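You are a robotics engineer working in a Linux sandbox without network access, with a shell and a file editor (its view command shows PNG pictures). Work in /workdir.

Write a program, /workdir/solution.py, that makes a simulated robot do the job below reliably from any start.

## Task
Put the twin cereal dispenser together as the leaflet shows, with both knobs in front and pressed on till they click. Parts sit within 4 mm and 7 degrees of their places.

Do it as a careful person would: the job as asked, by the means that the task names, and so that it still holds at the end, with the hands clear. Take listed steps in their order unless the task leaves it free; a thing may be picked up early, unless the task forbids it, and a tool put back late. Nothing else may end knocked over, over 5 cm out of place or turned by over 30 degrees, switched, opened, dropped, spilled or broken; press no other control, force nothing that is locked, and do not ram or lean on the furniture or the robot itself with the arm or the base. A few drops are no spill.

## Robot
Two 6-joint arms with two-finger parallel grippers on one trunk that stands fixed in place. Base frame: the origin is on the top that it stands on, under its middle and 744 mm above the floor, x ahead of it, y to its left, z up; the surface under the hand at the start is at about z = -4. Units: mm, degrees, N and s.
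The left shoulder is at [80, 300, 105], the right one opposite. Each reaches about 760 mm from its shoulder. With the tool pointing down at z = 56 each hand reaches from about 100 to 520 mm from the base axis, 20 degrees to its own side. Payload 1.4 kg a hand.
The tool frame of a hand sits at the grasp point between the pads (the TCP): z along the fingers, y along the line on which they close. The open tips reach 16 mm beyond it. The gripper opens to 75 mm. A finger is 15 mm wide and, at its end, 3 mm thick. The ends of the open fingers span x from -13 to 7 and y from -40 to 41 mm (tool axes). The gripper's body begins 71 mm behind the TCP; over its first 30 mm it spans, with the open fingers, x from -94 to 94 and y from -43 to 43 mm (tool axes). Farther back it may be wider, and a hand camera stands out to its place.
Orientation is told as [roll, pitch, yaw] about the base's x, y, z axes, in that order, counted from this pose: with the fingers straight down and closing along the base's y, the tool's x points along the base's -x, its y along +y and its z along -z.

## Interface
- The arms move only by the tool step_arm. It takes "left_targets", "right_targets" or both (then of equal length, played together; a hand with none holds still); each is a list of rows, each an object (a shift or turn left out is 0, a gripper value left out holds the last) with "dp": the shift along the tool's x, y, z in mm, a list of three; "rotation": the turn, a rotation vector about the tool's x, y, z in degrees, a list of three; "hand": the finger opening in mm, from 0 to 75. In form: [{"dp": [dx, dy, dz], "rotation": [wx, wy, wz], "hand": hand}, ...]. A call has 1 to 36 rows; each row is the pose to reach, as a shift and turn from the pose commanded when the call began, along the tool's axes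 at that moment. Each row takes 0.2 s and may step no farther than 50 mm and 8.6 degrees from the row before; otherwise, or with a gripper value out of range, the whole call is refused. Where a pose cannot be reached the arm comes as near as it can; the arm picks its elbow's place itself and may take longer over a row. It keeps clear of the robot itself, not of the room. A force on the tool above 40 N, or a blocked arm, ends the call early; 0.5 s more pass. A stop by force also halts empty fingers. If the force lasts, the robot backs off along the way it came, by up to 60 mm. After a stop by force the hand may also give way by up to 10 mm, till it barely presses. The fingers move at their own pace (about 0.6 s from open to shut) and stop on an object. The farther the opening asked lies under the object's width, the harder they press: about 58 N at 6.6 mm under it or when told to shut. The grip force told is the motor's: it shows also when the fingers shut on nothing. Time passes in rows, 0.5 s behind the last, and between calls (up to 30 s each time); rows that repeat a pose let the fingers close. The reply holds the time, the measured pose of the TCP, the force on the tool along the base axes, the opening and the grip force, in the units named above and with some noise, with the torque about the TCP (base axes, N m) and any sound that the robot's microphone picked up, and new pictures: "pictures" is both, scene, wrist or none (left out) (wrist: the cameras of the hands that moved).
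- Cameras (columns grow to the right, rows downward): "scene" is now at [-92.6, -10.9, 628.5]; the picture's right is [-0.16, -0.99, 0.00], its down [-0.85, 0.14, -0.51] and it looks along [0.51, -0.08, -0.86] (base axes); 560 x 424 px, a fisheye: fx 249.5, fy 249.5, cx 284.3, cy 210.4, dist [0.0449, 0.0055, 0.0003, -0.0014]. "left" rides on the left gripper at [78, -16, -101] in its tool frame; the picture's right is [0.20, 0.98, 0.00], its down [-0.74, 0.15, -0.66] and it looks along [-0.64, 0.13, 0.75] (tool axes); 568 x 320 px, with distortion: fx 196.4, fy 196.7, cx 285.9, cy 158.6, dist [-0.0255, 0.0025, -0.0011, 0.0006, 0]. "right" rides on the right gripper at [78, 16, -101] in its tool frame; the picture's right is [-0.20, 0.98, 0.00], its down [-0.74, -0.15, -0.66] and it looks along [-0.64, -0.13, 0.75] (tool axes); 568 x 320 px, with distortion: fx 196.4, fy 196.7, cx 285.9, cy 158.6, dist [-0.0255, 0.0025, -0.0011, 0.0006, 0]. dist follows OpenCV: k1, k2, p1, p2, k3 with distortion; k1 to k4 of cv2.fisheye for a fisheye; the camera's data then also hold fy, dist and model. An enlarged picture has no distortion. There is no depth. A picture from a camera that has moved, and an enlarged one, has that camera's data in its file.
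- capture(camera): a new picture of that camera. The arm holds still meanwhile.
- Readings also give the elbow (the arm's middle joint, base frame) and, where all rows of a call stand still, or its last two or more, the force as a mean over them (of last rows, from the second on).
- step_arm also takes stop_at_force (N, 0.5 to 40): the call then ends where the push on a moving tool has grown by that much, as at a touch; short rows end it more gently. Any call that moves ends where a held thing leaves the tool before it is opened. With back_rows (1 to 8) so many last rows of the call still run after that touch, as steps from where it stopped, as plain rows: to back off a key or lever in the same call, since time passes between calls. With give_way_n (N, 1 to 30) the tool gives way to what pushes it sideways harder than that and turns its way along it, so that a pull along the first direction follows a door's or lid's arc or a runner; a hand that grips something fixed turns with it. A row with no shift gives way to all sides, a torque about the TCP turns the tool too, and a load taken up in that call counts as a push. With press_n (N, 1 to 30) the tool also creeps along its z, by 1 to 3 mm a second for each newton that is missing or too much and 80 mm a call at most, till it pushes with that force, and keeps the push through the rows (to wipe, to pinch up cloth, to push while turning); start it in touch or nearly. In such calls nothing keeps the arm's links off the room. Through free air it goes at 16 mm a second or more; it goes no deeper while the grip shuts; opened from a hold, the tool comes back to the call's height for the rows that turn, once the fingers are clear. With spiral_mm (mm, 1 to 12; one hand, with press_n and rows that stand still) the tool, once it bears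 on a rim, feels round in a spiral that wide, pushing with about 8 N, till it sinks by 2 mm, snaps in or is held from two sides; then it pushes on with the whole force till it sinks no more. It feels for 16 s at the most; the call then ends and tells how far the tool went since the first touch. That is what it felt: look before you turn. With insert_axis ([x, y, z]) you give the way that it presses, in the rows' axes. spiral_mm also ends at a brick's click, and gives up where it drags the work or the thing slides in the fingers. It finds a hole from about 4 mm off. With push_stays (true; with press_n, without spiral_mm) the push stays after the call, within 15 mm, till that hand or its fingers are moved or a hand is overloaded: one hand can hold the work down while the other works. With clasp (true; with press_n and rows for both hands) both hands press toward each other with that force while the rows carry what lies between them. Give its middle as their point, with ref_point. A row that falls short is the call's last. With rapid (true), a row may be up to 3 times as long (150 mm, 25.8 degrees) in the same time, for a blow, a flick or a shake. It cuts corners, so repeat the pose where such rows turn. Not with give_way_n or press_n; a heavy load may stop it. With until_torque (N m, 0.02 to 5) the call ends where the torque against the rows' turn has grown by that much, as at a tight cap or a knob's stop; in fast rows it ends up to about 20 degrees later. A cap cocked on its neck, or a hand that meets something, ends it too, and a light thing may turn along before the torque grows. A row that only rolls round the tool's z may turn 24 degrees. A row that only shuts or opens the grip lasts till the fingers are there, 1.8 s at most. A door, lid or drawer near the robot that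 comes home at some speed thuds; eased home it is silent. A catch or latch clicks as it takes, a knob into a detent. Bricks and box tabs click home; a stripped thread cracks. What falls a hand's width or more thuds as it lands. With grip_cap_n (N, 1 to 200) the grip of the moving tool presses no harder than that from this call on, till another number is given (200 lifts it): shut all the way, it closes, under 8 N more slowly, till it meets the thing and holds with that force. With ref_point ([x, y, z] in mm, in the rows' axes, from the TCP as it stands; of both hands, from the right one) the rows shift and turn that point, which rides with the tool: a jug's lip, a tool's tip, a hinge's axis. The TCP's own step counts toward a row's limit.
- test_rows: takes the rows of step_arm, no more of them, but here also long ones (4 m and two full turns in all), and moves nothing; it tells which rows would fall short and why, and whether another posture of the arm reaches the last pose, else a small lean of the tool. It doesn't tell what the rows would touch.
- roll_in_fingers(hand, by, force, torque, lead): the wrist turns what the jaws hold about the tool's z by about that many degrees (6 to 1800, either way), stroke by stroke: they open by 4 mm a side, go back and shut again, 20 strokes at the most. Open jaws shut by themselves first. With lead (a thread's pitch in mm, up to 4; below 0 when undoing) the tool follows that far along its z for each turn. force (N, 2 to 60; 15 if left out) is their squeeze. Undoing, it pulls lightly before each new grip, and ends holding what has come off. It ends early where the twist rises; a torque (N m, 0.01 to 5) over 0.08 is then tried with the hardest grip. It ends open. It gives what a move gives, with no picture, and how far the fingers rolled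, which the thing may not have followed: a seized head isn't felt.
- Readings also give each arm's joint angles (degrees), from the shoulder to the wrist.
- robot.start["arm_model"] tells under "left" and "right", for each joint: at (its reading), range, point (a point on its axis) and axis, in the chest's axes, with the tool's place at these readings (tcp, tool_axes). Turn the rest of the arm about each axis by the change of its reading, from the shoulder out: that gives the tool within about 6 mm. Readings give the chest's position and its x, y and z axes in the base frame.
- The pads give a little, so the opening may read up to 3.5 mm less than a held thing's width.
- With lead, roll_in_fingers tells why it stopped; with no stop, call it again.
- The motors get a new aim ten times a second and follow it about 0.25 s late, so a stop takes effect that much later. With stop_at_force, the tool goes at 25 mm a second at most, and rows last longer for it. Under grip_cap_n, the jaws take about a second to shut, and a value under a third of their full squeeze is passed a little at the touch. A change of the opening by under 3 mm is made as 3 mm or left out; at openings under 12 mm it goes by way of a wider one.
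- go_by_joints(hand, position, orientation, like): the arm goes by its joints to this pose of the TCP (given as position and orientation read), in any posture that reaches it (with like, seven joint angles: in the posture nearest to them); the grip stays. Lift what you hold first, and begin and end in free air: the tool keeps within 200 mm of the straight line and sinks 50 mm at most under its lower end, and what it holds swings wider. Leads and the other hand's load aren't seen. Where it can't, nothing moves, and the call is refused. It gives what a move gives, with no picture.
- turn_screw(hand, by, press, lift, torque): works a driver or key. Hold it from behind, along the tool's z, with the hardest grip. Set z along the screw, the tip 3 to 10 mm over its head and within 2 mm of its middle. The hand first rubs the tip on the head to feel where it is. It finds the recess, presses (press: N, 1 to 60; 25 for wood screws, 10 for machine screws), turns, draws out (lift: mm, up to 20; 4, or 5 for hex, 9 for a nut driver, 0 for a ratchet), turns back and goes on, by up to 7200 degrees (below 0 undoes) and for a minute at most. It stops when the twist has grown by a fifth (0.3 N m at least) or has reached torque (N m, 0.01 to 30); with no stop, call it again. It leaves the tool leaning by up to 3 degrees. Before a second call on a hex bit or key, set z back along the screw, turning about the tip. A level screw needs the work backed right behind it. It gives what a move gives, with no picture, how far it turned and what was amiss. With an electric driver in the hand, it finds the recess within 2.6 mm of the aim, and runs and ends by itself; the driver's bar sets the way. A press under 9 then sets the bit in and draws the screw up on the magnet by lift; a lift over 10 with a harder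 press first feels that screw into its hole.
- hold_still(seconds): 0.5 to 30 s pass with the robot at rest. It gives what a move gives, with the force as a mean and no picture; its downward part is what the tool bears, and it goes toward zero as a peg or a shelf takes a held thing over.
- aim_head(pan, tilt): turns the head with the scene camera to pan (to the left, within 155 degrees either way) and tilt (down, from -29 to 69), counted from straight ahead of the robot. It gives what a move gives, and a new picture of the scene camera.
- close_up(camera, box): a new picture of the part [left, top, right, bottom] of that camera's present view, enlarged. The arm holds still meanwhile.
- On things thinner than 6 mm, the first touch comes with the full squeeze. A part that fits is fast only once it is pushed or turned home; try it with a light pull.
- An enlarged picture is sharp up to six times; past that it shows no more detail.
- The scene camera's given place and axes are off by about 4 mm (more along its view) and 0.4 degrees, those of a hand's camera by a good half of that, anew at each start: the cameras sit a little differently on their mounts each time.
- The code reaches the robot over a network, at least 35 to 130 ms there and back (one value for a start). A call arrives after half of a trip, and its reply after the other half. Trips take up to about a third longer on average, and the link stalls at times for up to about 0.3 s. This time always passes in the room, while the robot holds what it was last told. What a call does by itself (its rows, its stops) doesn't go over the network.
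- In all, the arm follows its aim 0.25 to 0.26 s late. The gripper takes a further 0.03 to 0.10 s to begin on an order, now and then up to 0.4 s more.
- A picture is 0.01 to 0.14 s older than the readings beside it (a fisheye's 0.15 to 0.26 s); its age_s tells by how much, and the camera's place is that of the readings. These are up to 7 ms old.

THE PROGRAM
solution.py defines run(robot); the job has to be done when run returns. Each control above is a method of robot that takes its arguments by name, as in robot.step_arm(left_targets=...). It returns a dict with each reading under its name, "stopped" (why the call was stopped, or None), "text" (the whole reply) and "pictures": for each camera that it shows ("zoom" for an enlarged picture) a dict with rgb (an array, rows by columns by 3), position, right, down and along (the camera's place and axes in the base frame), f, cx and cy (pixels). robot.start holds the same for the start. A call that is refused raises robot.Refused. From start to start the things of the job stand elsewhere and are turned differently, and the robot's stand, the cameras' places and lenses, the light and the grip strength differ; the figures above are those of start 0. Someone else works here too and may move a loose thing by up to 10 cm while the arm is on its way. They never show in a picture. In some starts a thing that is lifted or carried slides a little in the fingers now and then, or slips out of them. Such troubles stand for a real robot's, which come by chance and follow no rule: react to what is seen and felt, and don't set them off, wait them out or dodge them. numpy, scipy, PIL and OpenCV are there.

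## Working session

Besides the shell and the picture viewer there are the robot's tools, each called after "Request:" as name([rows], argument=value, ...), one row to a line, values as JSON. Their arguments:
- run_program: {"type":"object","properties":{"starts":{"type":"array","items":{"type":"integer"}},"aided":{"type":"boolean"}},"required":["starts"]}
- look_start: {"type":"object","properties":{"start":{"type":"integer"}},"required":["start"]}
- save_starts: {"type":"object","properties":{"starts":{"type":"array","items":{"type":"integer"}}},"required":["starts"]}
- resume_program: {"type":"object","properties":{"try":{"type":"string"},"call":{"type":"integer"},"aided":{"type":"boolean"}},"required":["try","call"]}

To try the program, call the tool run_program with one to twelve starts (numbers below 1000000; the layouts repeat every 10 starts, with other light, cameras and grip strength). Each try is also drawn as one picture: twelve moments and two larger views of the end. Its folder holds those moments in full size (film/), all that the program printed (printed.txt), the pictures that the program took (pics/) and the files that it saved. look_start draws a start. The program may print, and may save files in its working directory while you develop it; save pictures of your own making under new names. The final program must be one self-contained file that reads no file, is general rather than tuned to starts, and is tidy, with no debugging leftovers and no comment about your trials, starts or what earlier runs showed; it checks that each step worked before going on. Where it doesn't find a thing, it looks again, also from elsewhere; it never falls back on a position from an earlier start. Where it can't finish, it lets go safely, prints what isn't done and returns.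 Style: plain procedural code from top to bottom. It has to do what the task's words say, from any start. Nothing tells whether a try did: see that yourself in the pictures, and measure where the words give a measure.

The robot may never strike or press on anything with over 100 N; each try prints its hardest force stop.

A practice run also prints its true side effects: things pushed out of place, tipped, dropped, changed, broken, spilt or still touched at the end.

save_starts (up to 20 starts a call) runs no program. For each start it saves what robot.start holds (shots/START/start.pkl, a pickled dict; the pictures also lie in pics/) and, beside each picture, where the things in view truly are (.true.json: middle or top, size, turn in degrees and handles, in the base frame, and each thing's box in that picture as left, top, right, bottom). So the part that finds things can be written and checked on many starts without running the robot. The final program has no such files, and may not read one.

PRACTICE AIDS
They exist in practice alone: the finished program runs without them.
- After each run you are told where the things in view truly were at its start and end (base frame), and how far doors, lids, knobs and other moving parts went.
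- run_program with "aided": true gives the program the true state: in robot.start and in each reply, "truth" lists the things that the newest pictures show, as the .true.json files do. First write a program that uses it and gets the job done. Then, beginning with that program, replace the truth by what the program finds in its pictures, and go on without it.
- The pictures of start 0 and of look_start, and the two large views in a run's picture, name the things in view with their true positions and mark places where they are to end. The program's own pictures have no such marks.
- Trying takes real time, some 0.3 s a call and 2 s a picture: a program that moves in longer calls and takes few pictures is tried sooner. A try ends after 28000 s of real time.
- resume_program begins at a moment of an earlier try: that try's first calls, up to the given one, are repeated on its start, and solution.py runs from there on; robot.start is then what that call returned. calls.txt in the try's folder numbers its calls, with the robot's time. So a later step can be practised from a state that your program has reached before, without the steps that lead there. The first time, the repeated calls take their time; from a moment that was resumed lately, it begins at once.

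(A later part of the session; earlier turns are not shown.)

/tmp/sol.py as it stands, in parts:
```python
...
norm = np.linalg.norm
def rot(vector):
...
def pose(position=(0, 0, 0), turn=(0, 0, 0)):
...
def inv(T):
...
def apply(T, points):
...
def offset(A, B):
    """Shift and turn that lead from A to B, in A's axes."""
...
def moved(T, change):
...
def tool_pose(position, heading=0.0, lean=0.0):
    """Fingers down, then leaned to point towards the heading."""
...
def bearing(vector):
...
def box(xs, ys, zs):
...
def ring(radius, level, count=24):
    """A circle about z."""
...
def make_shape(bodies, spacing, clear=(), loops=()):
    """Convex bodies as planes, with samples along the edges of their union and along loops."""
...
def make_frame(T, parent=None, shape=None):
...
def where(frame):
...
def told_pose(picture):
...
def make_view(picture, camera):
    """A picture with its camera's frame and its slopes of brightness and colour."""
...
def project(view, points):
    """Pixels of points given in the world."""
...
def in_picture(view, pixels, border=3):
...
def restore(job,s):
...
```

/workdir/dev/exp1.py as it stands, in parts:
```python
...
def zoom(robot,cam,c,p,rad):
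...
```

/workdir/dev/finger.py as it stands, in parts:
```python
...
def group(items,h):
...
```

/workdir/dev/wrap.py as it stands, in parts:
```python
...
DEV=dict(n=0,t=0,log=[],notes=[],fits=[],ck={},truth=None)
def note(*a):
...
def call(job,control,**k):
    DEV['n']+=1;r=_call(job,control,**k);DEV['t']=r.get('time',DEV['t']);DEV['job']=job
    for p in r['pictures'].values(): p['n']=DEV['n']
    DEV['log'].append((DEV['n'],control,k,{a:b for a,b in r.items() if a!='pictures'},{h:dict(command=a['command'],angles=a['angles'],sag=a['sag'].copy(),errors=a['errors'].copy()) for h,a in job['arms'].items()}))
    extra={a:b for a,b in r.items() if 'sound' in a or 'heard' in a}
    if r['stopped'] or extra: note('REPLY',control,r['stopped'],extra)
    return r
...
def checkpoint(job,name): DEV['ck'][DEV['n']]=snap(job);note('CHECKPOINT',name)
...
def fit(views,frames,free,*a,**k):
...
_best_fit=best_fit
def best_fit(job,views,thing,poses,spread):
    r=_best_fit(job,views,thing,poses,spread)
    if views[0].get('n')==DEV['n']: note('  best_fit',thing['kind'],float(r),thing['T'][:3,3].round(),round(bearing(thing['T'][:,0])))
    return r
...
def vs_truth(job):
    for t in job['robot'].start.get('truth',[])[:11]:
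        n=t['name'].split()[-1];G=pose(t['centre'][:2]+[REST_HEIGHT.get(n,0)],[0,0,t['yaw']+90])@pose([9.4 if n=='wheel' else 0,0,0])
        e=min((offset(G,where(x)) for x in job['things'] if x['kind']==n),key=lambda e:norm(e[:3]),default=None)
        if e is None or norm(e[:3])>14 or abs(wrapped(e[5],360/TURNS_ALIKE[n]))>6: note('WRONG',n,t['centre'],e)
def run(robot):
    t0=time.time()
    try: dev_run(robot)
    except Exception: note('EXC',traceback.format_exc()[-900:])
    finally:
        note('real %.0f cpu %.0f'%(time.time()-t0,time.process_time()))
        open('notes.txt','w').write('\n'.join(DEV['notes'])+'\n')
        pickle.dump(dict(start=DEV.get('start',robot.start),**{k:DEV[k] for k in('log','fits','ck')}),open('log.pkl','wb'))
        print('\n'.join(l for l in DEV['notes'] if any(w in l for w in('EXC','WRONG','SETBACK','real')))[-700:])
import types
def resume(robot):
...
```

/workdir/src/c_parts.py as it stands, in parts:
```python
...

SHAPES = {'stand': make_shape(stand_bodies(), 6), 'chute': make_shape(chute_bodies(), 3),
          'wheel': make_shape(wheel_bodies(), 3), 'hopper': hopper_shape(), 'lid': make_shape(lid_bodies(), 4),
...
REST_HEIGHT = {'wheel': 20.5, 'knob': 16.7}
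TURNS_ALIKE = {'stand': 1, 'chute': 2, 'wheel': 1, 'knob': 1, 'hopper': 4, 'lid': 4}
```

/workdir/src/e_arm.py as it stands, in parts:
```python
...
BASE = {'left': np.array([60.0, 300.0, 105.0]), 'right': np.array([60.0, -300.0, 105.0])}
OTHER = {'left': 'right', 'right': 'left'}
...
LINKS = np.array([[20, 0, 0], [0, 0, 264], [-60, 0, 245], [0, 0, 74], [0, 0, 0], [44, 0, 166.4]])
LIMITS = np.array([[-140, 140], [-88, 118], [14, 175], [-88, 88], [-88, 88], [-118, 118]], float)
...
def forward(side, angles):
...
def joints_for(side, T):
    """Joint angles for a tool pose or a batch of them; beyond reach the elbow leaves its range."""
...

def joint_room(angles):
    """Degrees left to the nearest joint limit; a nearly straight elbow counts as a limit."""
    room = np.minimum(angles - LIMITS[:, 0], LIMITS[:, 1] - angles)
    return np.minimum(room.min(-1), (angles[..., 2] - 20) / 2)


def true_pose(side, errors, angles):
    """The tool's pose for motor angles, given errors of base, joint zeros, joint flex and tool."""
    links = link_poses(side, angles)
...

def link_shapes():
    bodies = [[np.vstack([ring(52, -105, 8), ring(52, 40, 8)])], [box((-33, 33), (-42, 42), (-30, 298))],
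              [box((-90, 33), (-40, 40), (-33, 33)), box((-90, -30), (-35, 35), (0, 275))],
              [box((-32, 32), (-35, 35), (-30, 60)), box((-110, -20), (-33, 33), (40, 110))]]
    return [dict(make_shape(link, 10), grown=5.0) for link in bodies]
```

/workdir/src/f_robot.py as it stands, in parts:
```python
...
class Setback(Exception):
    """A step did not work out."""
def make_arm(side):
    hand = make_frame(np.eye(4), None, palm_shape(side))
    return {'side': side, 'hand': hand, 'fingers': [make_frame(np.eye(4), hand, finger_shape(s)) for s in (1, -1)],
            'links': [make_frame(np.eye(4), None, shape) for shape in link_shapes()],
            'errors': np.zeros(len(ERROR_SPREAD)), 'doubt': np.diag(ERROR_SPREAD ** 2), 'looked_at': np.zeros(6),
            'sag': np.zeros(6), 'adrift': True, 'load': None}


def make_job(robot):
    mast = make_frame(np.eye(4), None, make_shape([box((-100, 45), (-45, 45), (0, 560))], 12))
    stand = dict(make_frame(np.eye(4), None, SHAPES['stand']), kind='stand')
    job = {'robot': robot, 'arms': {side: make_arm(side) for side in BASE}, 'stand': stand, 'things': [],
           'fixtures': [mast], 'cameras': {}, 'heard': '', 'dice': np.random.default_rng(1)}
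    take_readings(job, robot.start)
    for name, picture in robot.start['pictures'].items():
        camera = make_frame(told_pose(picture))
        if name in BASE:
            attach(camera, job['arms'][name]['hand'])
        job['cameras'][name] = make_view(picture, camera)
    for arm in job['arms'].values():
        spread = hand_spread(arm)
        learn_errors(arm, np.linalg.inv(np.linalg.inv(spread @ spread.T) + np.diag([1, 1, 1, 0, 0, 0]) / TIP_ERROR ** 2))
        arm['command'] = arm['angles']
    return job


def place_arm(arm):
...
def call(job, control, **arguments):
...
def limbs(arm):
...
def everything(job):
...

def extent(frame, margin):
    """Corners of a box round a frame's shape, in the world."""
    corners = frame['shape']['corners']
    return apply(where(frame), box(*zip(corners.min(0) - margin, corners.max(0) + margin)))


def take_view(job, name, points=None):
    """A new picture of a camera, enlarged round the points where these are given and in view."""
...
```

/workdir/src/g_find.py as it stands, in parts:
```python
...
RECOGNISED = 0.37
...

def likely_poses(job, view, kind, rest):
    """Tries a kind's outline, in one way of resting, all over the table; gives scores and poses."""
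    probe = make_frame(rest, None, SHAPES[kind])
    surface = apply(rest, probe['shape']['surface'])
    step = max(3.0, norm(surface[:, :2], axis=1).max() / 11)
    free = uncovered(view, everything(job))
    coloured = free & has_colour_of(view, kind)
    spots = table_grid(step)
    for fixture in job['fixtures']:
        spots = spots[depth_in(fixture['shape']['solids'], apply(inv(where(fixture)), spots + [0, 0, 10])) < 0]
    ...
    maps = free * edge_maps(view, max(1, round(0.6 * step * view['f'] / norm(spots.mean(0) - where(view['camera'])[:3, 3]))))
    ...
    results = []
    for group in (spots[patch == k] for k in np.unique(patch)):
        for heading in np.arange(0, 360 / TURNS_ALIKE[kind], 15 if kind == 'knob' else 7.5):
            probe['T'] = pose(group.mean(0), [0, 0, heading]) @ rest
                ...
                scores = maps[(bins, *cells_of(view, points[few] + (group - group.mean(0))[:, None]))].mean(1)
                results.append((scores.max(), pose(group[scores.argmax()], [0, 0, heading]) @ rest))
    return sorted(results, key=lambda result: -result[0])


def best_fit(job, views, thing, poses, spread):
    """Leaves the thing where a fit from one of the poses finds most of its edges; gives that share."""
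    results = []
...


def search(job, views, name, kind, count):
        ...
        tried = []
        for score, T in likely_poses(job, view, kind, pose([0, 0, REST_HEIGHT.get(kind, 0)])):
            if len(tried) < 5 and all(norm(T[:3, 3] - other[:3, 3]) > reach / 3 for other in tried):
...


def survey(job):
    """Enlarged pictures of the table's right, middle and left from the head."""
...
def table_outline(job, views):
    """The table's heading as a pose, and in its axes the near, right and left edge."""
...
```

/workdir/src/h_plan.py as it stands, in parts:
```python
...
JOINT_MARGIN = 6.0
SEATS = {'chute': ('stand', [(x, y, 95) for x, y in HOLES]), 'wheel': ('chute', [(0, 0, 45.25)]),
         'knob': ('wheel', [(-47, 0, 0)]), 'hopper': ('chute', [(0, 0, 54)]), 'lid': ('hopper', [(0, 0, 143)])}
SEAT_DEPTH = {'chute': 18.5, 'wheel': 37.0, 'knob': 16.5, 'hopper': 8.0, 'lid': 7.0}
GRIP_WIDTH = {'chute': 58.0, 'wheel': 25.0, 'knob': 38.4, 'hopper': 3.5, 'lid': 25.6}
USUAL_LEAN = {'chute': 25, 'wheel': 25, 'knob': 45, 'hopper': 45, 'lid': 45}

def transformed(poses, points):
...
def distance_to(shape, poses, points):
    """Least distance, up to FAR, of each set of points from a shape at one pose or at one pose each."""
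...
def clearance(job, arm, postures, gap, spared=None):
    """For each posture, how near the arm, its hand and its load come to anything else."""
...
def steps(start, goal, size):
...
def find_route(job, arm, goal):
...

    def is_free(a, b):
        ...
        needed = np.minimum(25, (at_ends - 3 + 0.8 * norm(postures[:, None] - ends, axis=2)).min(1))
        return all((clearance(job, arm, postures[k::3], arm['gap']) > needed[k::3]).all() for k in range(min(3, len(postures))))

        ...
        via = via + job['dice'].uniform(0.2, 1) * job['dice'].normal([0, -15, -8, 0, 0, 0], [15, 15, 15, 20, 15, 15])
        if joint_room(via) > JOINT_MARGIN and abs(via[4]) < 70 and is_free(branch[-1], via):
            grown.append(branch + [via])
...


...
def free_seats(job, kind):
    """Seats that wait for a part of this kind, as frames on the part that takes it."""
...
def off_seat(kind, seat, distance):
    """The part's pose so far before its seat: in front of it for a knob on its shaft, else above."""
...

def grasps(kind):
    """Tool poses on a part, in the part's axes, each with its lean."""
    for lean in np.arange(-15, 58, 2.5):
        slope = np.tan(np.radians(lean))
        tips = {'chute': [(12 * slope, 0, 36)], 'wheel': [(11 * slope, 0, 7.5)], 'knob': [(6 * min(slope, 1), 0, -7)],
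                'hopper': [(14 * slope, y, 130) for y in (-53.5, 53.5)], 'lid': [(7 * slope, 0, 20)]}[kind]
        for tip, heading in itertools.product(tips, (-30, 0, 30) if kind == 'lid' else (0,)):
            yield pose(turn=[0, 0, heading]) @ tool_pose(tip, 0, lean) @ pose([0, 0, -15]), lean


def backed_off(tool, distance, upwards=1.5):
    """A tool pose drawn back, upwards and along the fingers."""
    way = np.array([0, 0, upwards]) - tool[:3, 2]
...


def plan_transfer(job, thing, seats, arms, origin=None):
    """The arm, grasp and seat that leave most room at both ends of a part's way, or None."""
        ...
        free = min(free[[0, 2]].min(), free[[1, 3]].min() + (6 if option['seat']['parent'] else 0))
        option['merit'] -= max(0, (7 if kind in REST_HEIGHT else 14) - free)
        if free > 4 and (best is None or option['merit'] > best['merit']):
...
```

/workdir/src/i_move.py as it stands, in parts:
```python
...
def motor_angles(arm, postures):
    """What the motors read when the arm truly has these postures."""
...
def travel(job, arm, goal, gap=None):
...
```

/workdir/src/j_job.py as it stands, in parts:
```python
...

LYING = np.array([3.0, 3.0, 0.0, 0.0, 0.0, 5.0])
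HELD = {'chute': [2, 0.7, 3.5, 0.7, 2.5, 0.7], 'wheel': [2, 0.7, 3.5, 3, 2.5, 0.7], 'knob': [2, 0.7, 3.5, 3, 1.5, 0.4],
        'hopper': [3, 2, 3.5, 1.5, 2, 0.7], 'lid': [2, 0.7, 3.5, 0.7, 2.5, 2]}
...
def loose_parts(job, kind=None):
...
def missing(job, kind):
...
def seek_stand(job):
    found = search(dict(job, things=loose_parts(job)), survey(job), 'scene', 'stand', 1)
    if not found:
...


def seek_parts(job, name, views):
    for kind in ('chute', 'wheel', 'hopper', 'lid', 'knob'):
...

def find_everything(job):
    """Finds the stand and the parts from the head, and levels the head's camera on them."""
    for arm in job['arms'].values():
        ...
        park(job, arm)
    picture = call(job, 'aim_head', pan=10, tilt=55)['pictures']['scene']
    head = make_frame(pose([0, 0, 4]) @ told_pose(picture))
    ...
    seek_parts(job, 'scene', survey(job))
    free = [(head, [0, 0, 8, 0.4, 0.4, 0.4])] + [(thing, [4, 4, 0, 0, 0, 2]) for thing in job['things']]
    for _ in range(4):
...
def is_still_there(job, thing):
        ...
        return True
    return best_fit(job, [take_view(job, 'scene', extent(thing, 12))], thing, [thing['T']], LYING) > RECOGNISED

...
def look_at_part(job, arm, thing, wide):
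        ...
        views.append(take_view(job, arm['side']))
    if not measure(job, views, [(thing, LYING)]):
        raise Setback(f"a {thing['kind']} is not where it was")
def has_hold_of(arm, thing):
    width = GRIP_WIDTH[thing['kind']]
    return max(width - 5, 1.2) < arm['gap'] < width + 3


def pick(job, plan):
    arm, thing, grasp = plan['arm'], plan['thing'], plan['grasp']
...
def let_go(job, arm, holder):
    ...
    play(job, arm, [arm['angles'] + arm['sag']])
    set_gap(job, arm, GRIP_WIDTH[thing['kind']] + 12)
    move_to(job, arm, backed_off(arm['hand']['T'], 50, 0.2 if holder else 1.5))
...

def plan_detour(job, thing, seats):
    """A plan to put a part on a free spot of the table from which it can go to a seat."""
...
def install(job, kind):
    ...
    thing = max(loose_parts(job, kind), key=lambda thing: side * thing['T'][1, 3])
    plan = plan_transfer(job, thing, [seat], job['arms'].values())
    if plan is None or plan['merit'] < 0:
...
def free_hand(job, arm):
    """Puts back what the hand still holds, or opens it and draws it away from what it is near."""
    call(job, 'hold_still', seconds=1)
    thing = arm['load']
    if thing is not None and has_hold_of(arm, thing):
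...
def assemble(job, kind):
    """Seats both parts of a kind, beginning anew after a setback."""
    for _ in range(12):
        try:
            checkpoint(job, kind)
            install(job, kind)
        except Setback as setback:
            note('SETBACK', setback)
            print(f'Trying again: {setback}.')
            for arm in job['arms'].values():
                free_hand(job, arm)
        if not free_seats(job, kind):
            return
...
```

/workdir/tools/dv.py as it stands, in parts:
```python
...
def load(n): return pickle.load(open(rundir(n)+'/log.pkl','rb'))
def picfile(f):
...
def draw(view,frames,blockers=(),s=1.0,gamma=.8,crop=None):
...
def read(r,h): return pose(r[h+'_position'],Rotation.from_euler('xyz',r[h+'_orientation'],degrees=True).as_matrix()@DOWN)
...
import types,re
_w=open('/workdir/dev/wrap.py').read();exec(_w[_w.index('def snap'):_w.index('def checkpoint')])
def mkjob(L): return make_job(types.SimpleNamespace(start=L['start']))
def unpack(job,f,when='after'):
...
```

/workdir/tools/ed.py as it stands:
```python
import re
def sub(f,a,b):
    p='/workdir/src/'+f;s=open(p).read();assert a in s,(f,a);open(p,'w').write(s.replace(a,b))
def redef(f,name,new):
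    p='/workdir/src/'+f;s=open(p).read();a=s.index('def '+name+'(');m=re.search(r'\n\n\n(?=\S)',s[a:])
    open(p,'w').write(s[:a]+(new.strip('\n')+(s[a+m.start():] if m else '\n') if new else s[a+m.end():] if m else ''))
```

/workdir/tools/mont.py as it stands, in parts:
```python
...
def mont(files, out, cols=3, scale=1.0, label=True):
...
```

View /workdir/v/a.png

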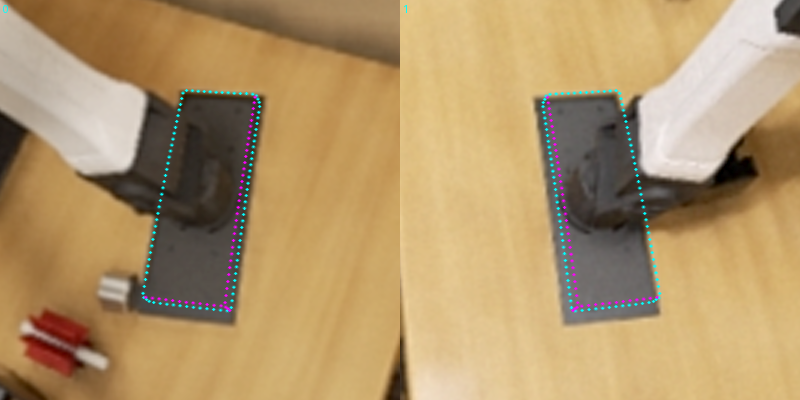

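```bash
cd /workdir && python3 - <<'E'
exec(open('tools/ed.py').read())
# ---- parts
s=open('src/c_parts.py').read();s=s[:s.index('REST_HEIGHT')]
s=s.replace('SHAPES = {','''def resting_poses(kind, tilts):
    """The part upright and tilted in these ways, on the table and with its middle over the origin."""
    surfaces = [(SHAPES[kind]['surface'] @ rot(tilt).T, tilt) for tilt in [(0, 0, 0)] + tilts]
    return [pose([*-surface.mean(0)[:2], -surface[:, 2].min()], tilt) for surface, tilt in surfaces]


def turns(count, axis):
    return np.array([pose(turn=np.multiply(axis, 360 * k / count)) for k in range(count)])


SHAPES = {''')
s+='''TUMBLES = {'chute': [(0, 90, 0), (90, 0, 0), (180, 0, 0)], 'knob': [(0, 90, 0), (0, -90, 0)],
           'hopper': [(0, 90, 0), (180, 0, 0)], 'lid': [(180, 0, 0)]}
RESTS = {kind: resting_poses(kind, TUMBLES.get(kind, [])) for kind in SHAPES}
SYMMETRIES = {'stand': turns(1, (0, 0, 1)), 'chute': turns(2, (0, 0, 1)), 'wheel': turns(6, (1, 0, 0)),
              'knob': turns(6, (1, 0, 0)), 'hopper': turns(4, (0, 0, 1)), 'lid': turns(4, (0, 0, 1))}
'''
open('src/c_parts.py','w').write(s)
# ---- robot
sub('f_robot.py',"""    mast = make_frame(np.eye(4), None, make_shape([box((-100, 45), (-45, 45), (0, 560))], 12))
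""","""    trunk = [box((-100, 45), (-45, 45), (0, 700))] + [box((20, 97), (y - 103, y + 103), (0, 22)) for _, y, _ in BASE.values()]
""")
sub('f_robot.py',"'fixtures': [mast], 'cameras': {}, 'heard': '', 'dice'","'fixtures': [make_frame(np.eye(4), None, make_shape([body], 50)) for body in trunk],\n           'cameras': {}, 'heard': '', 'tried': [], 'dice'")
redef('e_arm.py','joint_room','''
def joint_room(angles):
    """Degrees left to the nearest joint limit; a straight elbow and a wrist over the base count as limits."""
    room = np.minimum(angles - LIMITS[:, 0], LIMITS[:, 1] - angles).min(-1)
    pitches = np.radians(np.cumsum(angles[..., 1:4], axis=-1))
    wrist_ahead = LINKS[0, 0] + np.sin(pitches) @ LINKS[1:4, 2] + np.cos(pitches) @ LINKS[1:4, 0]
    return np.min([room, (angles[..., 2] - 20) / 2, (wrist_ahead - 50) / 3], axis=0)
''')
# ---- find
sub('g_find.py',"360 / TURNS_ALIKE[kind], 15","period(kind, rest), 15")
sub('g_find.py',"results.append((scores.max(), pose(group[scores.argmax()], [0, 0, heading]) @ rest))","results.append((scores.max(), pose(group[scores.argmax()], [0, 0, heading])))")
sub('g_find.py',"gives scores and poses","gives scores and spots")
sub('g_find.py',"def likely_poses(",'''def period(kind, rest):
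    """After how many degrees of turning on the table a part looks the same again."""
    return 360 / sum(np.allclose((rest @ turn)[2], rest[2], atol=0.01) for turn in SYMMETRIES[kind])


def on_table(T, shift, turn):
    """The spread of a thing that can only slide and turn on the table, in its own axes."""
    return np.kron(np.eye(2), T[:3, :3].T) @ np.diag([shift, shift, 0, 0, 0, turn])


def likely_spots(''')
redef('g_find.py','best_fit','''
def best_fit(job, view, thing, poses, shift, turn):
    """Leaves the thing where a fit from one of the poses finds most of its edges; gives that share."""
    results = []
    for T in poses:
        thing['T'] = T
        found, _ = fit([view], [thing], [(thing, on_table(T, shift, turn))], everything(job))
        results.append((found[0], thing['T']))
    share, thing['T'] = max(results, key=lambda result: result[0])
    return share
''')
redef('g_find.py','search','''
def search(job, views, name, kind, count, rests):
    """Up to so many things of a kind that the views show, each checked in an enlarged picture."""
    reach = np.ptp(SHAPES[kind]['corners'], axis=0)[:2].max()
    candidates, checked, found = [], [], []
    for view, rest in itertools.product(views, rests):
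        tried = []
        for score, spot in likely_spots(job, view, kind, rest):
            if len(tried) < 5 and all(norm(spot[:3, 3] - other[:3, 3]) > reach / 3 for other in tried):
                tried.append(spot)
                thing = dict(make_frame(spot @ rest, None, SHAPES[kind]), kind=kind)
                share = best_fit(job, view, thing, [thing['T']], 2 + reach / 50, 4)
                candidates.append((score + share, thing, thing['T'] @ inv(rest)))
    for _, thing, spot in sorted(candidates, key=lambda candidate: -candidate[0]):
        apart = all(norm(middle(other) - middle(thing)) > reach / 2 + 15 for other in job['things'] + found)
        if apart and len(found) < count and len(checked) < 8:
            checked.append(thing)
            view = take_view(job, name, extent(thing, 12))
            poses = [spot @ pose(turn=[0, 0, heading]) @ rest for rest in rests
                     for heading in np.arange(0, period(kind, rest), 30 if kind == 'knob' else 90)]
            if best_fit(job, view, thing, poses, 4, 6) > RECOGNISED:
                found.append(dict(thing, view=view))
    return found
''')
sub('f_robot.py',"def extent(",'''def middle(frame):
    return apply(where(frame), frame['shape']['surface'].mean(0))


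def extent(''')
# ---- plan
sub('h_plan.py',"""GRIP_WIDTH = {'chute': 58.0, 'wheel': 25.0, 'knob': 38.4, 'hopper': 3.5, 'lid': 25.6}
""","""# Ways to hold a part: its width, the point that the fingers aim at, how far their tips pass
# that point along x and z, the tool's headings, and its least and greatest lean.
GRIPS = {'chute': [(58, (0, 0, 42), (8, 0, 6), (0, 90), (-180, 179))],
         'wheel': [(25, (0, 0, 18.5), (11, 0, 11), (0, 180), (-15, 58))],
         'knob': [(38.4, (0, 0, 0), (3, 0, 7), (0, 180), (-180, 179))],
         'hopper': [(3.5, (0, y, 144), (14, 0, 14), (0,), (-15, 64)) for y in (-53.5, 53.5)]
         + [(64.8, (0, 0, 4), (-12, 0, 4), (0,), (-215, -89))],
         'lid': [(25.6, (0, 0, 27), (7, 0, 7), (0, -30, 30), (-15, 58))]}
""")
sub('h_plan.py',"""        return all((clearance(job, arm, postures[k::3], arm['gap']) > needed[k::3]).all() for k in range(min(3, len(postures))))""",
"""        return joint_room(postures).min() > min(0, joint_room(ends).min()) and all(
            (clearance(job, arm, postures[k::3], arm['gap']) > needed[k::3]).all() for k in range(min(3, len(postures))))""")
redef('h_plan.py','grasps','''
def grasps(kind):
    """Tool poses on a part in its own axes, each with its width and with how unusual it is."""
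    for width, aim, beyond, headings, leans in GRIPS[kind]:
        for heading, lean in itertools.product(headings, np.arange(*leans, 2.5)):
            way = rot([0, -lean, 0]) @ [0, 0, -1]
            tool = tool_pose(aim + beyond * way / abs(way).max(), 0, lean) @ pose([0, 0, -15])
            yield pose(turn=[0, 0, heading]) @ tool, width, abs(lean - USUAL_LEAN[kind]) + 2 * max(0, heading - 30)


GRASPS = {kind: [np.array(column) for column in zip(*grasps(kind))] for kind in GRIPS}
''')
redef('h_plan.py','backed_off','''
def backed_off(tools, distance, upwards=1.5):
    """Tool poses drawn back, upwards and along the fingers."""
    way = np.array([0, 0, upwards]) - tools[..., :3, 2]
    result = tools.copy()
    result[..., :3, 3] += distance * way / norm(way, axis=-1, keepdims=True)
    return result
''')
redef('h_plan.py','plan_transfer','''
def ways_to_hold(job, arm, kind, seat):
    """For each grasp of a part at a seat or on a spot: the postures there and next to it, and a merit."""
    tools, _, oddness = GRASPS[kind]
    at = where(seat) @ tools
    before = off_seat(kind, seat, SEAT_DEPTH[kind] + 15 if seat['parent'] else 40) @ tools
    postures = joints_for(arm['side'], np.stack([at, backed_off(at, 55, 0.2 if seat['parent'] else 1.5), before], axis=1))
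    room = np.minimum(joint_room(postures), 78 - abs(postures[..., 4])).min(1)
    lowest = transformed(at, np.vstack([limb['shape']['corners'] for limb in limbs(arm)[4:]]))[..., 2].min(1)
    merit = np.minimum(room, 14) - 0.01 * abs(postures[:, 0, 4:]).sum(1) - (0.15 if seat['parent'] else 0.01) * oddness
    for posture in job['tried']:
        merit -= 4 * (norm(postures[:, 0] - posture, axis=1) < 12)
    usable = (room > JOINT_MARGIN - 1) & (lowest > 3.5) & (oddness < (45 if seat['parent'] else np.inf))
    return {'arm': arm, 'seat': seat, 'postures': postures, 'merit': np.where(usable, merit, -np.inf), 'free': {}}


def free_room(job, thing, end, k):
    """How much room the open hand has with grasp k at one end of a part's way."""
    if k not in end['free']:
        gap = min(75, GRASPS[thing['kind']][1][k] + 16)
        end['free'][k] = clearance(job, end['arm'], end['postures'][k], gap, thing).min() + (6 if end['seat']['parent'] else 0)
    return end['free'][k]


def plan_transfer(job, thing, origin, seats):
    """The arm, grasp and seat that leave most room at both ends of a part's way, or None."""
    kind, options, best = thing['kind'], [], None
    tools, widths, _ = GRASPS[kind]
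    for arm in job['arms'].values():
        starts = [ways_to_hold(job, arm, kind, make_frame(origin @ turn)) for turn in SYMMETRIES[kind]]
        for start, end in itertools.product(starts, [ways_to_hold(job, arm, kind, seat) for seat in seats]):
            merits = start['merit'] + end['merit'] - 14
            options += [(merits[k], k, start, end) for k in np.flatnonzero(np.isfinite(merits))]
    for merit, k, start, end in sorted(options, key=lambda option: -option[0]):
        if best and merit <= best['merit'] + 0.5:
            break
        free = min(free_room(job, thing, start, k), free_room(job, thing, end, k))
        merit -= max(0, (7 if kind in ('wheel', 'knob') else 14) - free)
        if free > 3.5 and (best is None or merit > best['merit']) and is_allowed(job, end['arm'], start['postures'][k, 0]):
            best = {'merit': merit, 'thing': thing, 'arm': end['arm'], 'grasp': tools[k], 'width': widths[k],
                    'origin': start['seat']['T'], 'postures': start['postures'][k], 'seat': end['seat']}
    return best


def free_spots(job, thing):
    """Random poses in which a part can rest on the table, well away from everything else."""
    rests = RESTS[thing['kind']]
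    others = [frame for frame in job['things'] + job['fixtures'] if frame is not thing]
    for x, y, heading in job['dice'].uniform((140, -380, -180), (500, 500, 180), (900, 3)):
        T = pose([x, y, 0], [0, 0, heading]) @ rests[job['dice'].integers(len(rests) + 1) % len(rests)]
        surface = apply(T, thing['shape']['surface'])
        if all(distance_to(other['shape'], where(other), surface) > 38 for other in others):
            yield make_frame(T)


def plan_next_move(job, thing, seat):
    """Takes a part straight to its seat if that goes well, else to a spot from which fewer moves lead there."""
    goals, plans = [seat], []
    for moves in range(1, 5):
        plan = plan_transfer(job, thing, thing['T'], goals)
        if plan:
            plans.append(dict(plan, merit=plan['merit'] - 5 * moves))
            if plan['merit'] > 0 or len(plans) > 1:
                break
        onward = (plan_transfer(job, thing, spot['T'], goals) for spot in free_spots(job, thing))
        best = sorted(itertools.islice(filter(None, onward), 50), key=lambda plan: -plan['merit'])
        goals = [make_frame(plan['origin']) for plan in best if plan['merit'] > best[0]['merit'] - 4]
    if not plans:
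        raise Setback(f"a {thing['kind']} lies so that no hand can take it")
    return max(plans, key=lambda plan: plan['merit'])
''')
# ---- move
redef('i_move.py','play','''
def rows_for(arm, commands):
    changes = [offset(forward(arm['side'], arm['command']), T) for T in forward(arm['side'], commands)]
    return [{'dp': change[:3].tolist(), 'rotation': change[3:].tolist()} for change in changes]


def is_allowed(job, arm, posture):
    """Whether the robot, which keeps clear of its own body, would take this posture and those close by."""
    if forward(arm['side'], posture)[0, 3] > 280:
        return True
    goal = motor_angles(arm, posture) + arm['sag']
    commands = np.vstack([np.linspace(arm['command'], goal, 9)[1:], goal + job['dice'].uniform(-1.3, 1.3, (10, 6))])
    return "robot's body" not in call(job, 'test_rows', **{arm['side'] + '_targets': rows_for(arm, commands)})['text']


def play(job, arm, commands, gap=None):
    """Sends the motors through these angles."""
    side = arm['side']
    commands = np.vstack([steps(a, b, 3.2) for a, b in zip([arm['command'], *commands], commands)])
    for chunk in np.array_split(commands, 1 + len(commands) // 32):
        rows = rows_for(arm, chunk)
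        if gap is not None:
            rows[0]['hand'] = float(min(gap, 75))
        reply = call(job, 'step_arm', **{side + '_targets': rows})
        if reply['stopped'] or 'out of reach' in reply['text']:
            arm.update(command=arm['angles'], adrift=True)
            raise Setback(f"the {side} arm stopped: {reply['stopped'] or 'out of reach'}")
        arm['command'] = chunk[-1]
''')
# ---- job
sub('j_job.py',"LYING = np.array([3.0, 3.0, 0.0, 0.0, 0.0, 5.0])\n","")
sub('j_job.py',"'scene', 'stand', 1)","'scene', 'stand', 1, RESTS['stand'])")
redef('j_job.py','seek_parts','''
def seek_parts(job, name, views, tumbled=True):
    for kind in ('chute', 'wheel', 'hopper', 'lid', 'knob'):
        if missing(job, kind):
            job['things'] += search(job, views, name, kind, missing(job, kind), RESTS[kind][:None if tumbled else 1])


def aim_head(job, pan, tilt):
    picture = call(job, 'aim_head', pan=pan, tilt=tilt)['pictures']['scene']
    job['cameras']['scene'] = make_view(picture, make_frame(pose([0, 0, 4]) @ told_pose(picture)))
    return take_view(job, 'scene')


def fence_in(job):
    """Keeps the arms off the walls at the table's ends, and off what stands at its back."""
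    T, near, right, left = table_outline(job, [aim_head(job, pan, 45) for pan in (-90, 90)])
    note('table', bearing(T[:, 0]), near, right, left)
    for xs, ys in (((near + 670, 1500), (-1500, 1500)), ((-1500, 1500), (-1500, right + 10)), ((-1500, 1500), (left - 10, 1500))):
        job['fixtures'].append(make_frame(T, None, make_shape([box(xs, ys, (0, 1200))], 300)))
''')
s=open('src/j_job.py').read()
a=s.index("    picture = call(job, 'aim_head', pan=10");b=s.index("    free = [(head")
s=s[:a]+"""    head = aim_head(job, 10, 55)['camera']
    seek_stand(job)
    job['things'].append(job['stand'])
    seek_parts(job, 'scene', survey(job), False)
"""+s[b:]
s=s.replace("        find_everything(job)\n","        fence_in(job)\n        find_everything(job)\n")
s=s.replace("best_fit(job, [take_view(job, 'scene', extent(thing, 12))], thing, [thing['T']], LYING)","best_fit(job, take_view(job, 'scene', extent(thing, 12)), thing, [thing['T']], 3, 5)")
s=s.replace("[(thing, LYING)]","[(thing, on_table(thing['T'], 3, 5))]")
s=s.replace("""    width = GRIP_WIDTH[thing['kind']]
    thing['T'] = moved(thing['T'], [0, 0, 0, 0, 0, plan['turn']])
    travel(job, arm, plan['postures'][2], width + 17)
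""","""    thing.update(T=plan['origin'], width=plan['width'])
    travel(job, arm, plan['postures'][1], plan['width'] + 17)
""")
s=s.replace("""    width = GRIP_WIDTH[thing['kind']]
    return max(width - 5, 1.2) < arm['gap'] < width + 3""","""    return max(thing['width'] - 5, 1.2) < arm['gap'] < thing['width'] + 3""")
s=s.replace("GRIP_WIDTH[thing['kind']] + 12","thing['width'] + 12").replace("kind in REST_HEIGHT","kind in ('wheel', 'knob')")
a=s.index("    plan = plan_transfer(job, thing, [seat], job");b=s.index("    pick(job, plan)")
s=s[:a]+"""    plan = plan_next_move(job, thing, seat)
    note('plan', kind, plan['arm']['side'], plan['merit'], np.degrees(np.arccos(-plan['grasp'][2, 2])), thing['T'][:2, 3].round(), where(plan['seat'])[:3, 3].round())
    job['tried'].append(plan['postures'][0])
"""+s[b:]
s=s.replace("""            checkpoint(job, kind)
""","""            for arm in job['arms'].values():
                free_hand(job, arm)
            checkpoint(job, kind)
""").replace("""            print(f'Trying again: {setback}.')
            for arm in job['arms'].values():
                free_hand(job, arm)
""","""            print(f'Trying again: {setback}.')
            call(job, 'hold_still', seconds=2)
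""").replace("    call(job, 'hold_still', seconds=1)\n","")
s=s.replace("""after a setback.\"\"\"
""","""after a setback.\"\"\"
    job['tried'] = []
""")
open('src/j_job.py','w').write(s)
redef('j_job.py','plan_detour','')
w=open('dev/wrap.py').read()
w=w.replace("def best_fit(job,views,thing,poses,spread):\n    r=_best_fit(job,views,thing,poses,spread)\n    if views[0]","def best_fit(job,view,thing,*a):\n    r=_best_fit(job,view,thing,*a)\n    if view").replace("round(bearing(thing['T'][:,0])))","round(bearing(thing['T'][:,0])),thing['T'][2,:3].round())")
w=w.replace("REST_HEIGHT.get(n,0)","RESTS[n][0][2,3]").replace("360/TURNS_ALIKE[n]","period(n,RESTS[n][0])").replace("for p in r['pictures'].values()","for p in r.get('pictures',{}).values()")
w=w.replace("print('\\n'.join(l for l in DEV['notes'] if any(w in l for w in('EXC','WRONG','SETBACK','real')))[-700:])","print('\\n'.join(l for l in DEV['notes'] if any(w in l for w in('EXC','WRONG')))[-700:])")
open('dev/wrap.py','w').write(w)
E
cat > dev/t_plan.py <<'E'
exec(open('/workdir/tools/dv.py').read())
is_allowed=lambda *a:True
def layout(s):
    st=pickle.load(open(f'shots/{s}/start.pkl','rb'));job=make_job(types.SimpleNamespace(start=st))
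    tr=json.load(open(glob.glob(f'shots/{s}/pics/*scene*.true.json')[0]))['things']
    for t in tr[:11]:
        n=t['name'].split()[-1];job['things'].append(dict(make_frame(pose(t['centre'][:2]+[RESTS[n][0][2,3]],[0,0,t['yaw']+90])@pose([9.4 if n=='wheel' else 0,0,0]),None,SHAPES[n]),kind=n))
    job['stand']=job['things'][0]
    b=min((t for t in tr if 'box' in t['name']),key=lambda t:t['centre'][1]);T=pose(b['centre'][:2]+[0],[0,0,b['yaw']+90])
    for xs,ys in (((-110,900),(-1500,1500)),((-1900,900),(-900,-95)),((-1900,900),(1130,1900))): job['fixtures'].append(make_frame(T,None,make_shape([box(xs,ys,(0,1200))],300)))
    for a in job['arms'].values(): a['angles']=joints_for(a['side'],tool_pose([280,BASE[a['side']][1],440],0,82));place_arm(a)
    return job
def chain(job,thing,seat):
    out=''
    for _ in range(6):
        try: p=plan_next_move(job,thing,seat)
        except Setback: return out+'FAIL'
        out+='%s%d/%d'%(p['arm']['side'][0],np.degrees(np.arctan2(p['grasp'][0,2]+p['grasp'][1,2],-p['grasp'][2,2])),p['merit'])
        thing.update(T=p['seat']['T'],parent=p['seat']['parent'])
        if thing['parent']: return out
        out+='>'
    return out+'LOOP'
if __name__=='__main__':
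  for s in range(10):
    job=layout(s);t0=time.time();o=[]
    for kind in SEATS:
        o.append(kind[0].upper())
        for _ in range(2):
            seat=free_seats(job,kind)[0];side=apply(inv(job['stand']['T']),where(seat)[:3,3])[1]
            thing=max(loose_parts(job,kind),key=lambda t:side*t['T'][1,3]);o.append(chain(job,thing,seat));thing.update(T=seat['T'],parent=seat['parent'])
    print(s,*o,'%ds'%(time.time()-t0))
E
python3 dev/t_plan.py
```

```text
0 C l25/7 l27/6 W l25/8 l29/6 K l45/7 l45/7 H l45/8 l59/5 L l25/7 r60/2 0s
1 C r32/1>l25/7 l29/6 W r2/-3>l25/8 l35/6 K l37/5 r45/7 H l50/7 r57/6 L l25/7 r60/3 5s
2 C l25/8 l12/2>l29/7 W l25/8 r37/3 K l45/7 FAIL H l47/7 l62/4 L l23/7 r60/6 38s
3 C l22/5 l10/2>l29/7 W l29/-2 r40/5 K l45/8 r45/7 H l45/8 r59/5 L l23/7 r62/-1 2s
4 C l22/3 r29/6 W l29/7 r35/6 K l45/6 r-14/0>r45/6 H l47/7 r52/6 L l23/7 r60/4 4s
5 C r52/0>l25/7 r29/6 W l-5/1>l27/7 r37/6 K l45/6 r25/-1 H l55/6 r52/7 L l23/7 r62/-1 4s
6 C l25/8 l27/7 W l25/8 l32/6 K l45/7 r-25/-4>l45/7 H l45/8 l50/2 L l25/7 r60/0 5s
7 C l10/0>l22/6 r40/1 W l25/8 l29/4 K l45/7 r10/2>l42/6 H l45/8 l52/2 L l25/7 r62/0 7s
8 C l32/7 l29/-2 W l0/3>l25/8 l25/3>l35/6 K l45/8 r10/2>r45/7 H l47/7 l62/-2 L l23/7 r38/3>r60/6 7s
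9 C FAIL l27/6 W l20/4 l27/7 K l45/7 r32/3>r45/7 H l45/8 l57/4 L l52/7 l23/7 56s
```

```bash
cd /workdir && cat > dev/t2.py <<'E'
__name__='x';exec(open('/workdir/dev/t_plan.py').read())
for s,i in ((2,10),(9,1),(1,9),(7,1)):
    job=layout(s);th=job['things'][i];kind=th['kind'];print(s,kind,th['T'][:3,3])
    for arm in job['arms'].values():
        R=[]
        for turn in SYMMETRIES[kind]:
            e=ways_to_hold(job,arm,kind,make_frame(th['T']@turn))
            for k in np.flatnonzero(np.isfinite(e['merit'])):
                T=forward(arm['side'],e['postures'][k,0]);g=min(75,GRASPS[kind][1][k]+16)
                R.append((free_room(job,th,e,k),round(e['merit'][k]),e['postures'][k,0].round().astype(int),round(bearing(T[:,1])-90),round(np.degrees(np.arcsin(-T[2,0]))),clearance(job,arm,e['postures'][k],g,th).round().astype(int),clearance(dict(job,fixtures=[]),arm,e['postures'][k],g,th).round().astype(int),clearance(dict(job,things=[]),arm,e['postures'][k],g,th).round().astype(int)))
        for r in sorted(R,key=lambda r:-r[0])[:2]: print('  ',arm['side'],len(R),*r[1:])
E
python3 dev/t2.py; python3 - <<'E'
exec(open('tools/dv.py').read())
L=load((12,2));job=mkjob(L);restore(job,L['ck'][40]);ims=[]
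for f in sorted(glob.glob('runs/012_start2/pics/*zoom.png'))[:3:2]:
    v=make_view(picfile(f),job['cameras']['scene']['camera']);ims.append(draw(v,[l for a in job['arms'].values() for l in a['links'][:2]]+mkjob(L)['fixtures'][1:],s=1.2))
mont(ims,'v/a.png',2)
E
```

```text
2 knob [ 114.00 -204.00   17.17]
   left 74 13 [-73  29 125 -32  18 -79] -4 0 [-10  -1  -3] [-10  -1  -3] [-10  20   7]
   left 74 10 [-87  26 131 -36   6  94] -184 0 [-10  -3  -3] [-10  13  -3] [-10  -3  -2]
   right 104 12 [ 34 -16 145  61  -8  37] -4 -12 [-2  9  6] [-2  9  6] [ 2  9  6]
   right 104 12 [ 35 -19 146  60  -6  39] -4 -10 [-2  7  5] [-2  7  5] [-2  7  5]
9 chute [ 161.00  310.00    0.00]
   left 16 5 [  6 -10 136  69   0   0] 6 -15 [-16   4  -3] [-16   4  -3] [-16   4  -3]
   left 16 6 [  6 -13 137  69   0   0] 6 -12 [-19   2  -5] [-19   2  -5] [-19   2  -5]
   right 9 12 [ 76  42  86  -9 -17  -9] -264 62 [-11   0  -9] [-11   0  -9] [-11   0  -9]
   right 9 12 [ 77  43  83  -4 -17 -10] -264 60 [-11  -1  -8] [-11  -1  -8] [-11  -1  -8]
1 knob [ 128.00  442.00   17.17]
   left 121 13 [ 52 -16 141  55   0  50] 2 0 [ 11  32  29] [ 11  32  32] [ 11  32  29]
   left 121 13 [ 54 -18 142  54   2  52] 2 2 [ 10  32  28] [ 10  32  32] [ 10  32  28]
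   right 19 7 [ 86  75  37   7  17  87] 2 11 [-32 -29 -34] [-32 -29 -34] [-32 -29 -34]
   right 19 6 [ 83  75  35   9   7  86] 2 7 [-19 -23 -38] [-19 -23 -38] [-19 -23 -38]
7 chute [ 201.00  240.00    0.00]
   left 80 9 [ -3 -15 136  63   6 -51] 48 -7 [ 31  32  32] [ 31  32  32] [ 31  32  32]
   left 80 10 [ -5 -17 137  63   4 -53] 48 -5 [ 29  32  32] [ 29  32  32] [ 29  32  32]
   right 28 5 [ 65  56  48  56 -50 -64] -222 53 [ 19  17  32] [ 19  17  32] [ 31  32  32]
   right 28 7 [ 64  55  51  53 -52 -64] -222 55 [ 12  16  32] [ 12  16  32] [ 24  32  32]
```

View /workdir/v/a.png

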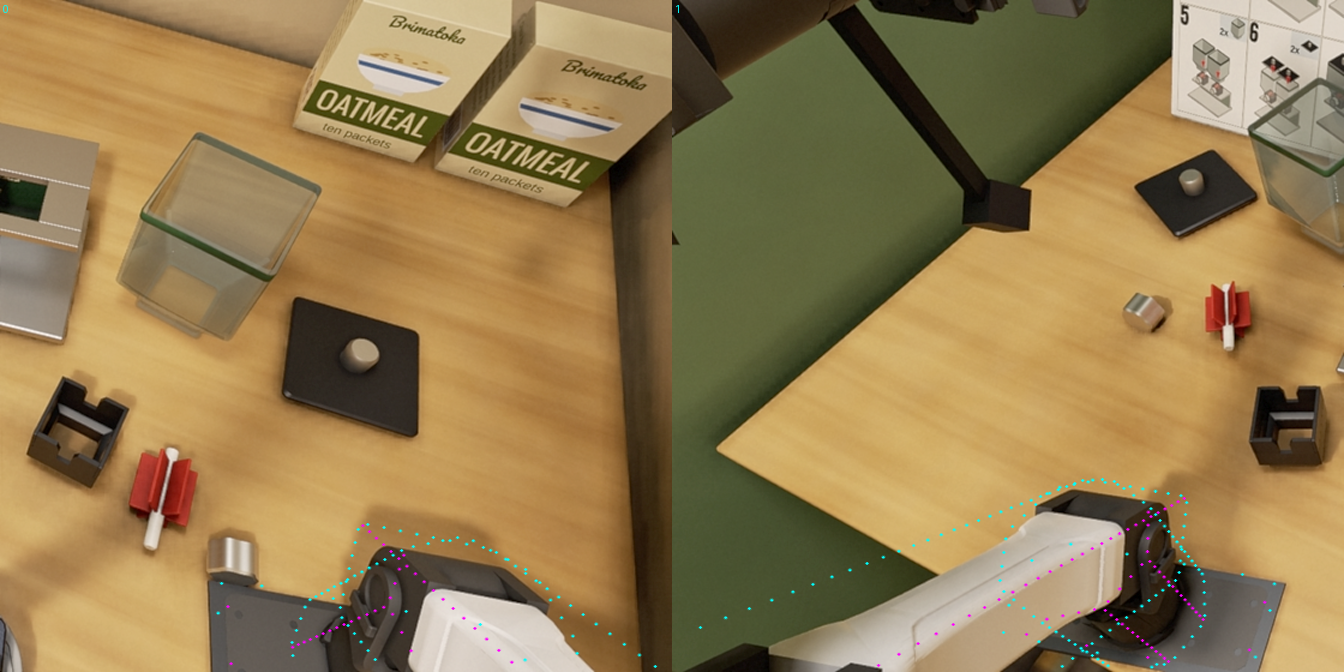

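```bash
cd /workdir && python3 - <<'E'
exec(open('tools/ed.py').read())
redef('e_arm.py','link_shapes','''
def link_shapes():
    motor = np.vstack([ring(34, -36, 12), ring(34, 36, 12)])[:, [0, 2, 1]]
    bodies = [[np.vstack([ring(38, -105, 12), ring(38, -30, 12)]), motor + LINKS[0]], [np.vstack([motor, motor + LINKS[1]])],
              [box((-90, 33), (-40, 40), (-33, 33)), box((-90, -30), (-35, 35), (0, 275))],
              [box((-32, 32), (-35, 35), (-30, 60)), box((-110, -20), (-33, 33), (40, 110))]]
    return [dict(make_shape(link, 10), grown=8.0) for link in bodies]
''')
sub('f_robot.py',"box((20, 97), (y - 103, y + 103), (0, 22))","box((24, 96), (y - 100, y + 100), (0, 20))")
exec(open('tools/dv.py').read())
L=load((12,2));job=mkjob(L);restore(job,L['ck'][40]);ims=[];fx=mkjob(L)['fixtures']
for f in sorted(glob.glob('runs/012_start2/pics/*zoom.png'))[:3:2]:
    v=make_view(picfile(f),job['cameras']['scene']['camera']);ims.append(draw(v,[l for a in job['arms'].values() for l in a['links'][:2]]+fx[1:],s=1.6,gamma=.5)[-300:,-680:])
best=[]
for r in ((12,2),(12,1)):
  L=load(r);job=mkjob(L)
  for F in L['fits']:
    restore(job,F['after'])
    for k,v in enumerate(F['views']):
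        if 'dist' in v:
            w=job['cameras'][v['cam']];P=BASE[OTHER[v['cam']]]*[1,1,.3]
            if apply(inv(where(w['camera'])),P)[2]>50 and in_picture(w,project(w,P),20): best.append((norm(P-where(w['camera'])[:3,3]),r,F['n'],k))
print(sorted(best)[:5])
for d,r,n,k in sorted(best)[:2]:
    L=load(r);job=mkjob(L);v=unpack(job,[F for F in L['fits'] if F['n']==n][0])[k];o=OTHER['left' if v['camera'] is job['cameras']['left']['camera'] else 'right']
    ims.append(draw(v,job['arms'][o]['links'][:1]+[fx[1 if o=='left' else 2]],s=4,gamma=.5,crop=(600,400)))
mont(ims,'v/a.png',2)
E
python3 dev/t2.py
```

```text
[(np.float64(427.66000819388745), (12, 1), 82, 1), (np.float64(452.26424089707456), (12, 1), 34, 0), (np.float64(452.26970663981183), (12, 1), 34, 0), (np.float64(477.53312744468275), (12, 2), 39, 0), (np.float64(477.542127603996), (12, 2), 39, 0)]
2 knob [ 114.00 -204.00   17.17]
   left 74 13 [-73  29 125 -32  18 -79] -4 0 [-10  -1  -3] [-10  -1  -3] [-10  20   7]
   left 74 10 [-87  26 131 -36   6  94] -184 0 [-10  -3  -3] [-10  13  -3] [-10  -3  -2]
   right 104 12 [ 35 -19 146  60  -6  39] -4 -10 [  5  15  10] [  5  15  10] [  8  15  10]
   right 104 12 [ 37 -21 147  60  -5  41] -4 -7 [  5  14   7] [  5  14   7] [  5  14   7]
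9 chute [ 161.00  310.00    0.00]
   left 16 5 [  6 -10 136  69   0   0] 6 -15 [-17   3  -4] [-17   3  -4] [-17   3  -4]
   left 16 6 [  6 -13 137  69   0   0] 6 -12 [-20   1  -6] [-20   1  -6] [-20   1  -6]
   right 9 12 [ 76  42  86  -9 -17  -9] -264 62 [-8  6 -2] [-8  6 -2] [-8  6 -2]
   right 9 12 [ 77  43  83  -4 -17 -10] -264 60 [-9  5 -2] [-9  5 -2] [-9  5 -2]
1 knob [ 128.00  442.00   17.17]
   left 121 13 [ 52 -16 141  55   0  50] 2 0 [ 11  32  31] [ 11  32  32] [ 11  32  31]
   left 121 10 [  80  -27  148   59    0 -102] -178 0 [ 11  25  20] [ 11  25  20] [ 11  25  20]
   right 19 7 [ 85  75  37   8  14  86] 2 10 [-24 -18 -26] [-24 -18 -26] [-24 -18 -26]
   right 19 4 [ 82  77  31  11   1  85] 2 5 [-10 -20 -27] [-10 -20 -27] [-10 -20 -27]
7 chute [ 201.00  240.00    0.00]
   left 80 9 [ -3 -15 136  63   6 -51] 48 -7 [ 32  32  32] [ 32  32  32] [ 32  32  32]
   left 80 10 [ -5 -17 137  63   4 -53] 48 -5 [ 30  32  32] [ 30  32  32] [ 30  32  32]
   right 28 5 [ 65  56  48  56 -50 -64] -222 53 [ 19  17  32] [ 19  17  32] [ 31  32  32]
   right 28 7 [ 64  55  51  53 -52 -64] -222 55 [ 12  16  32] [ 12  16  32] [ 24  32  32]
```

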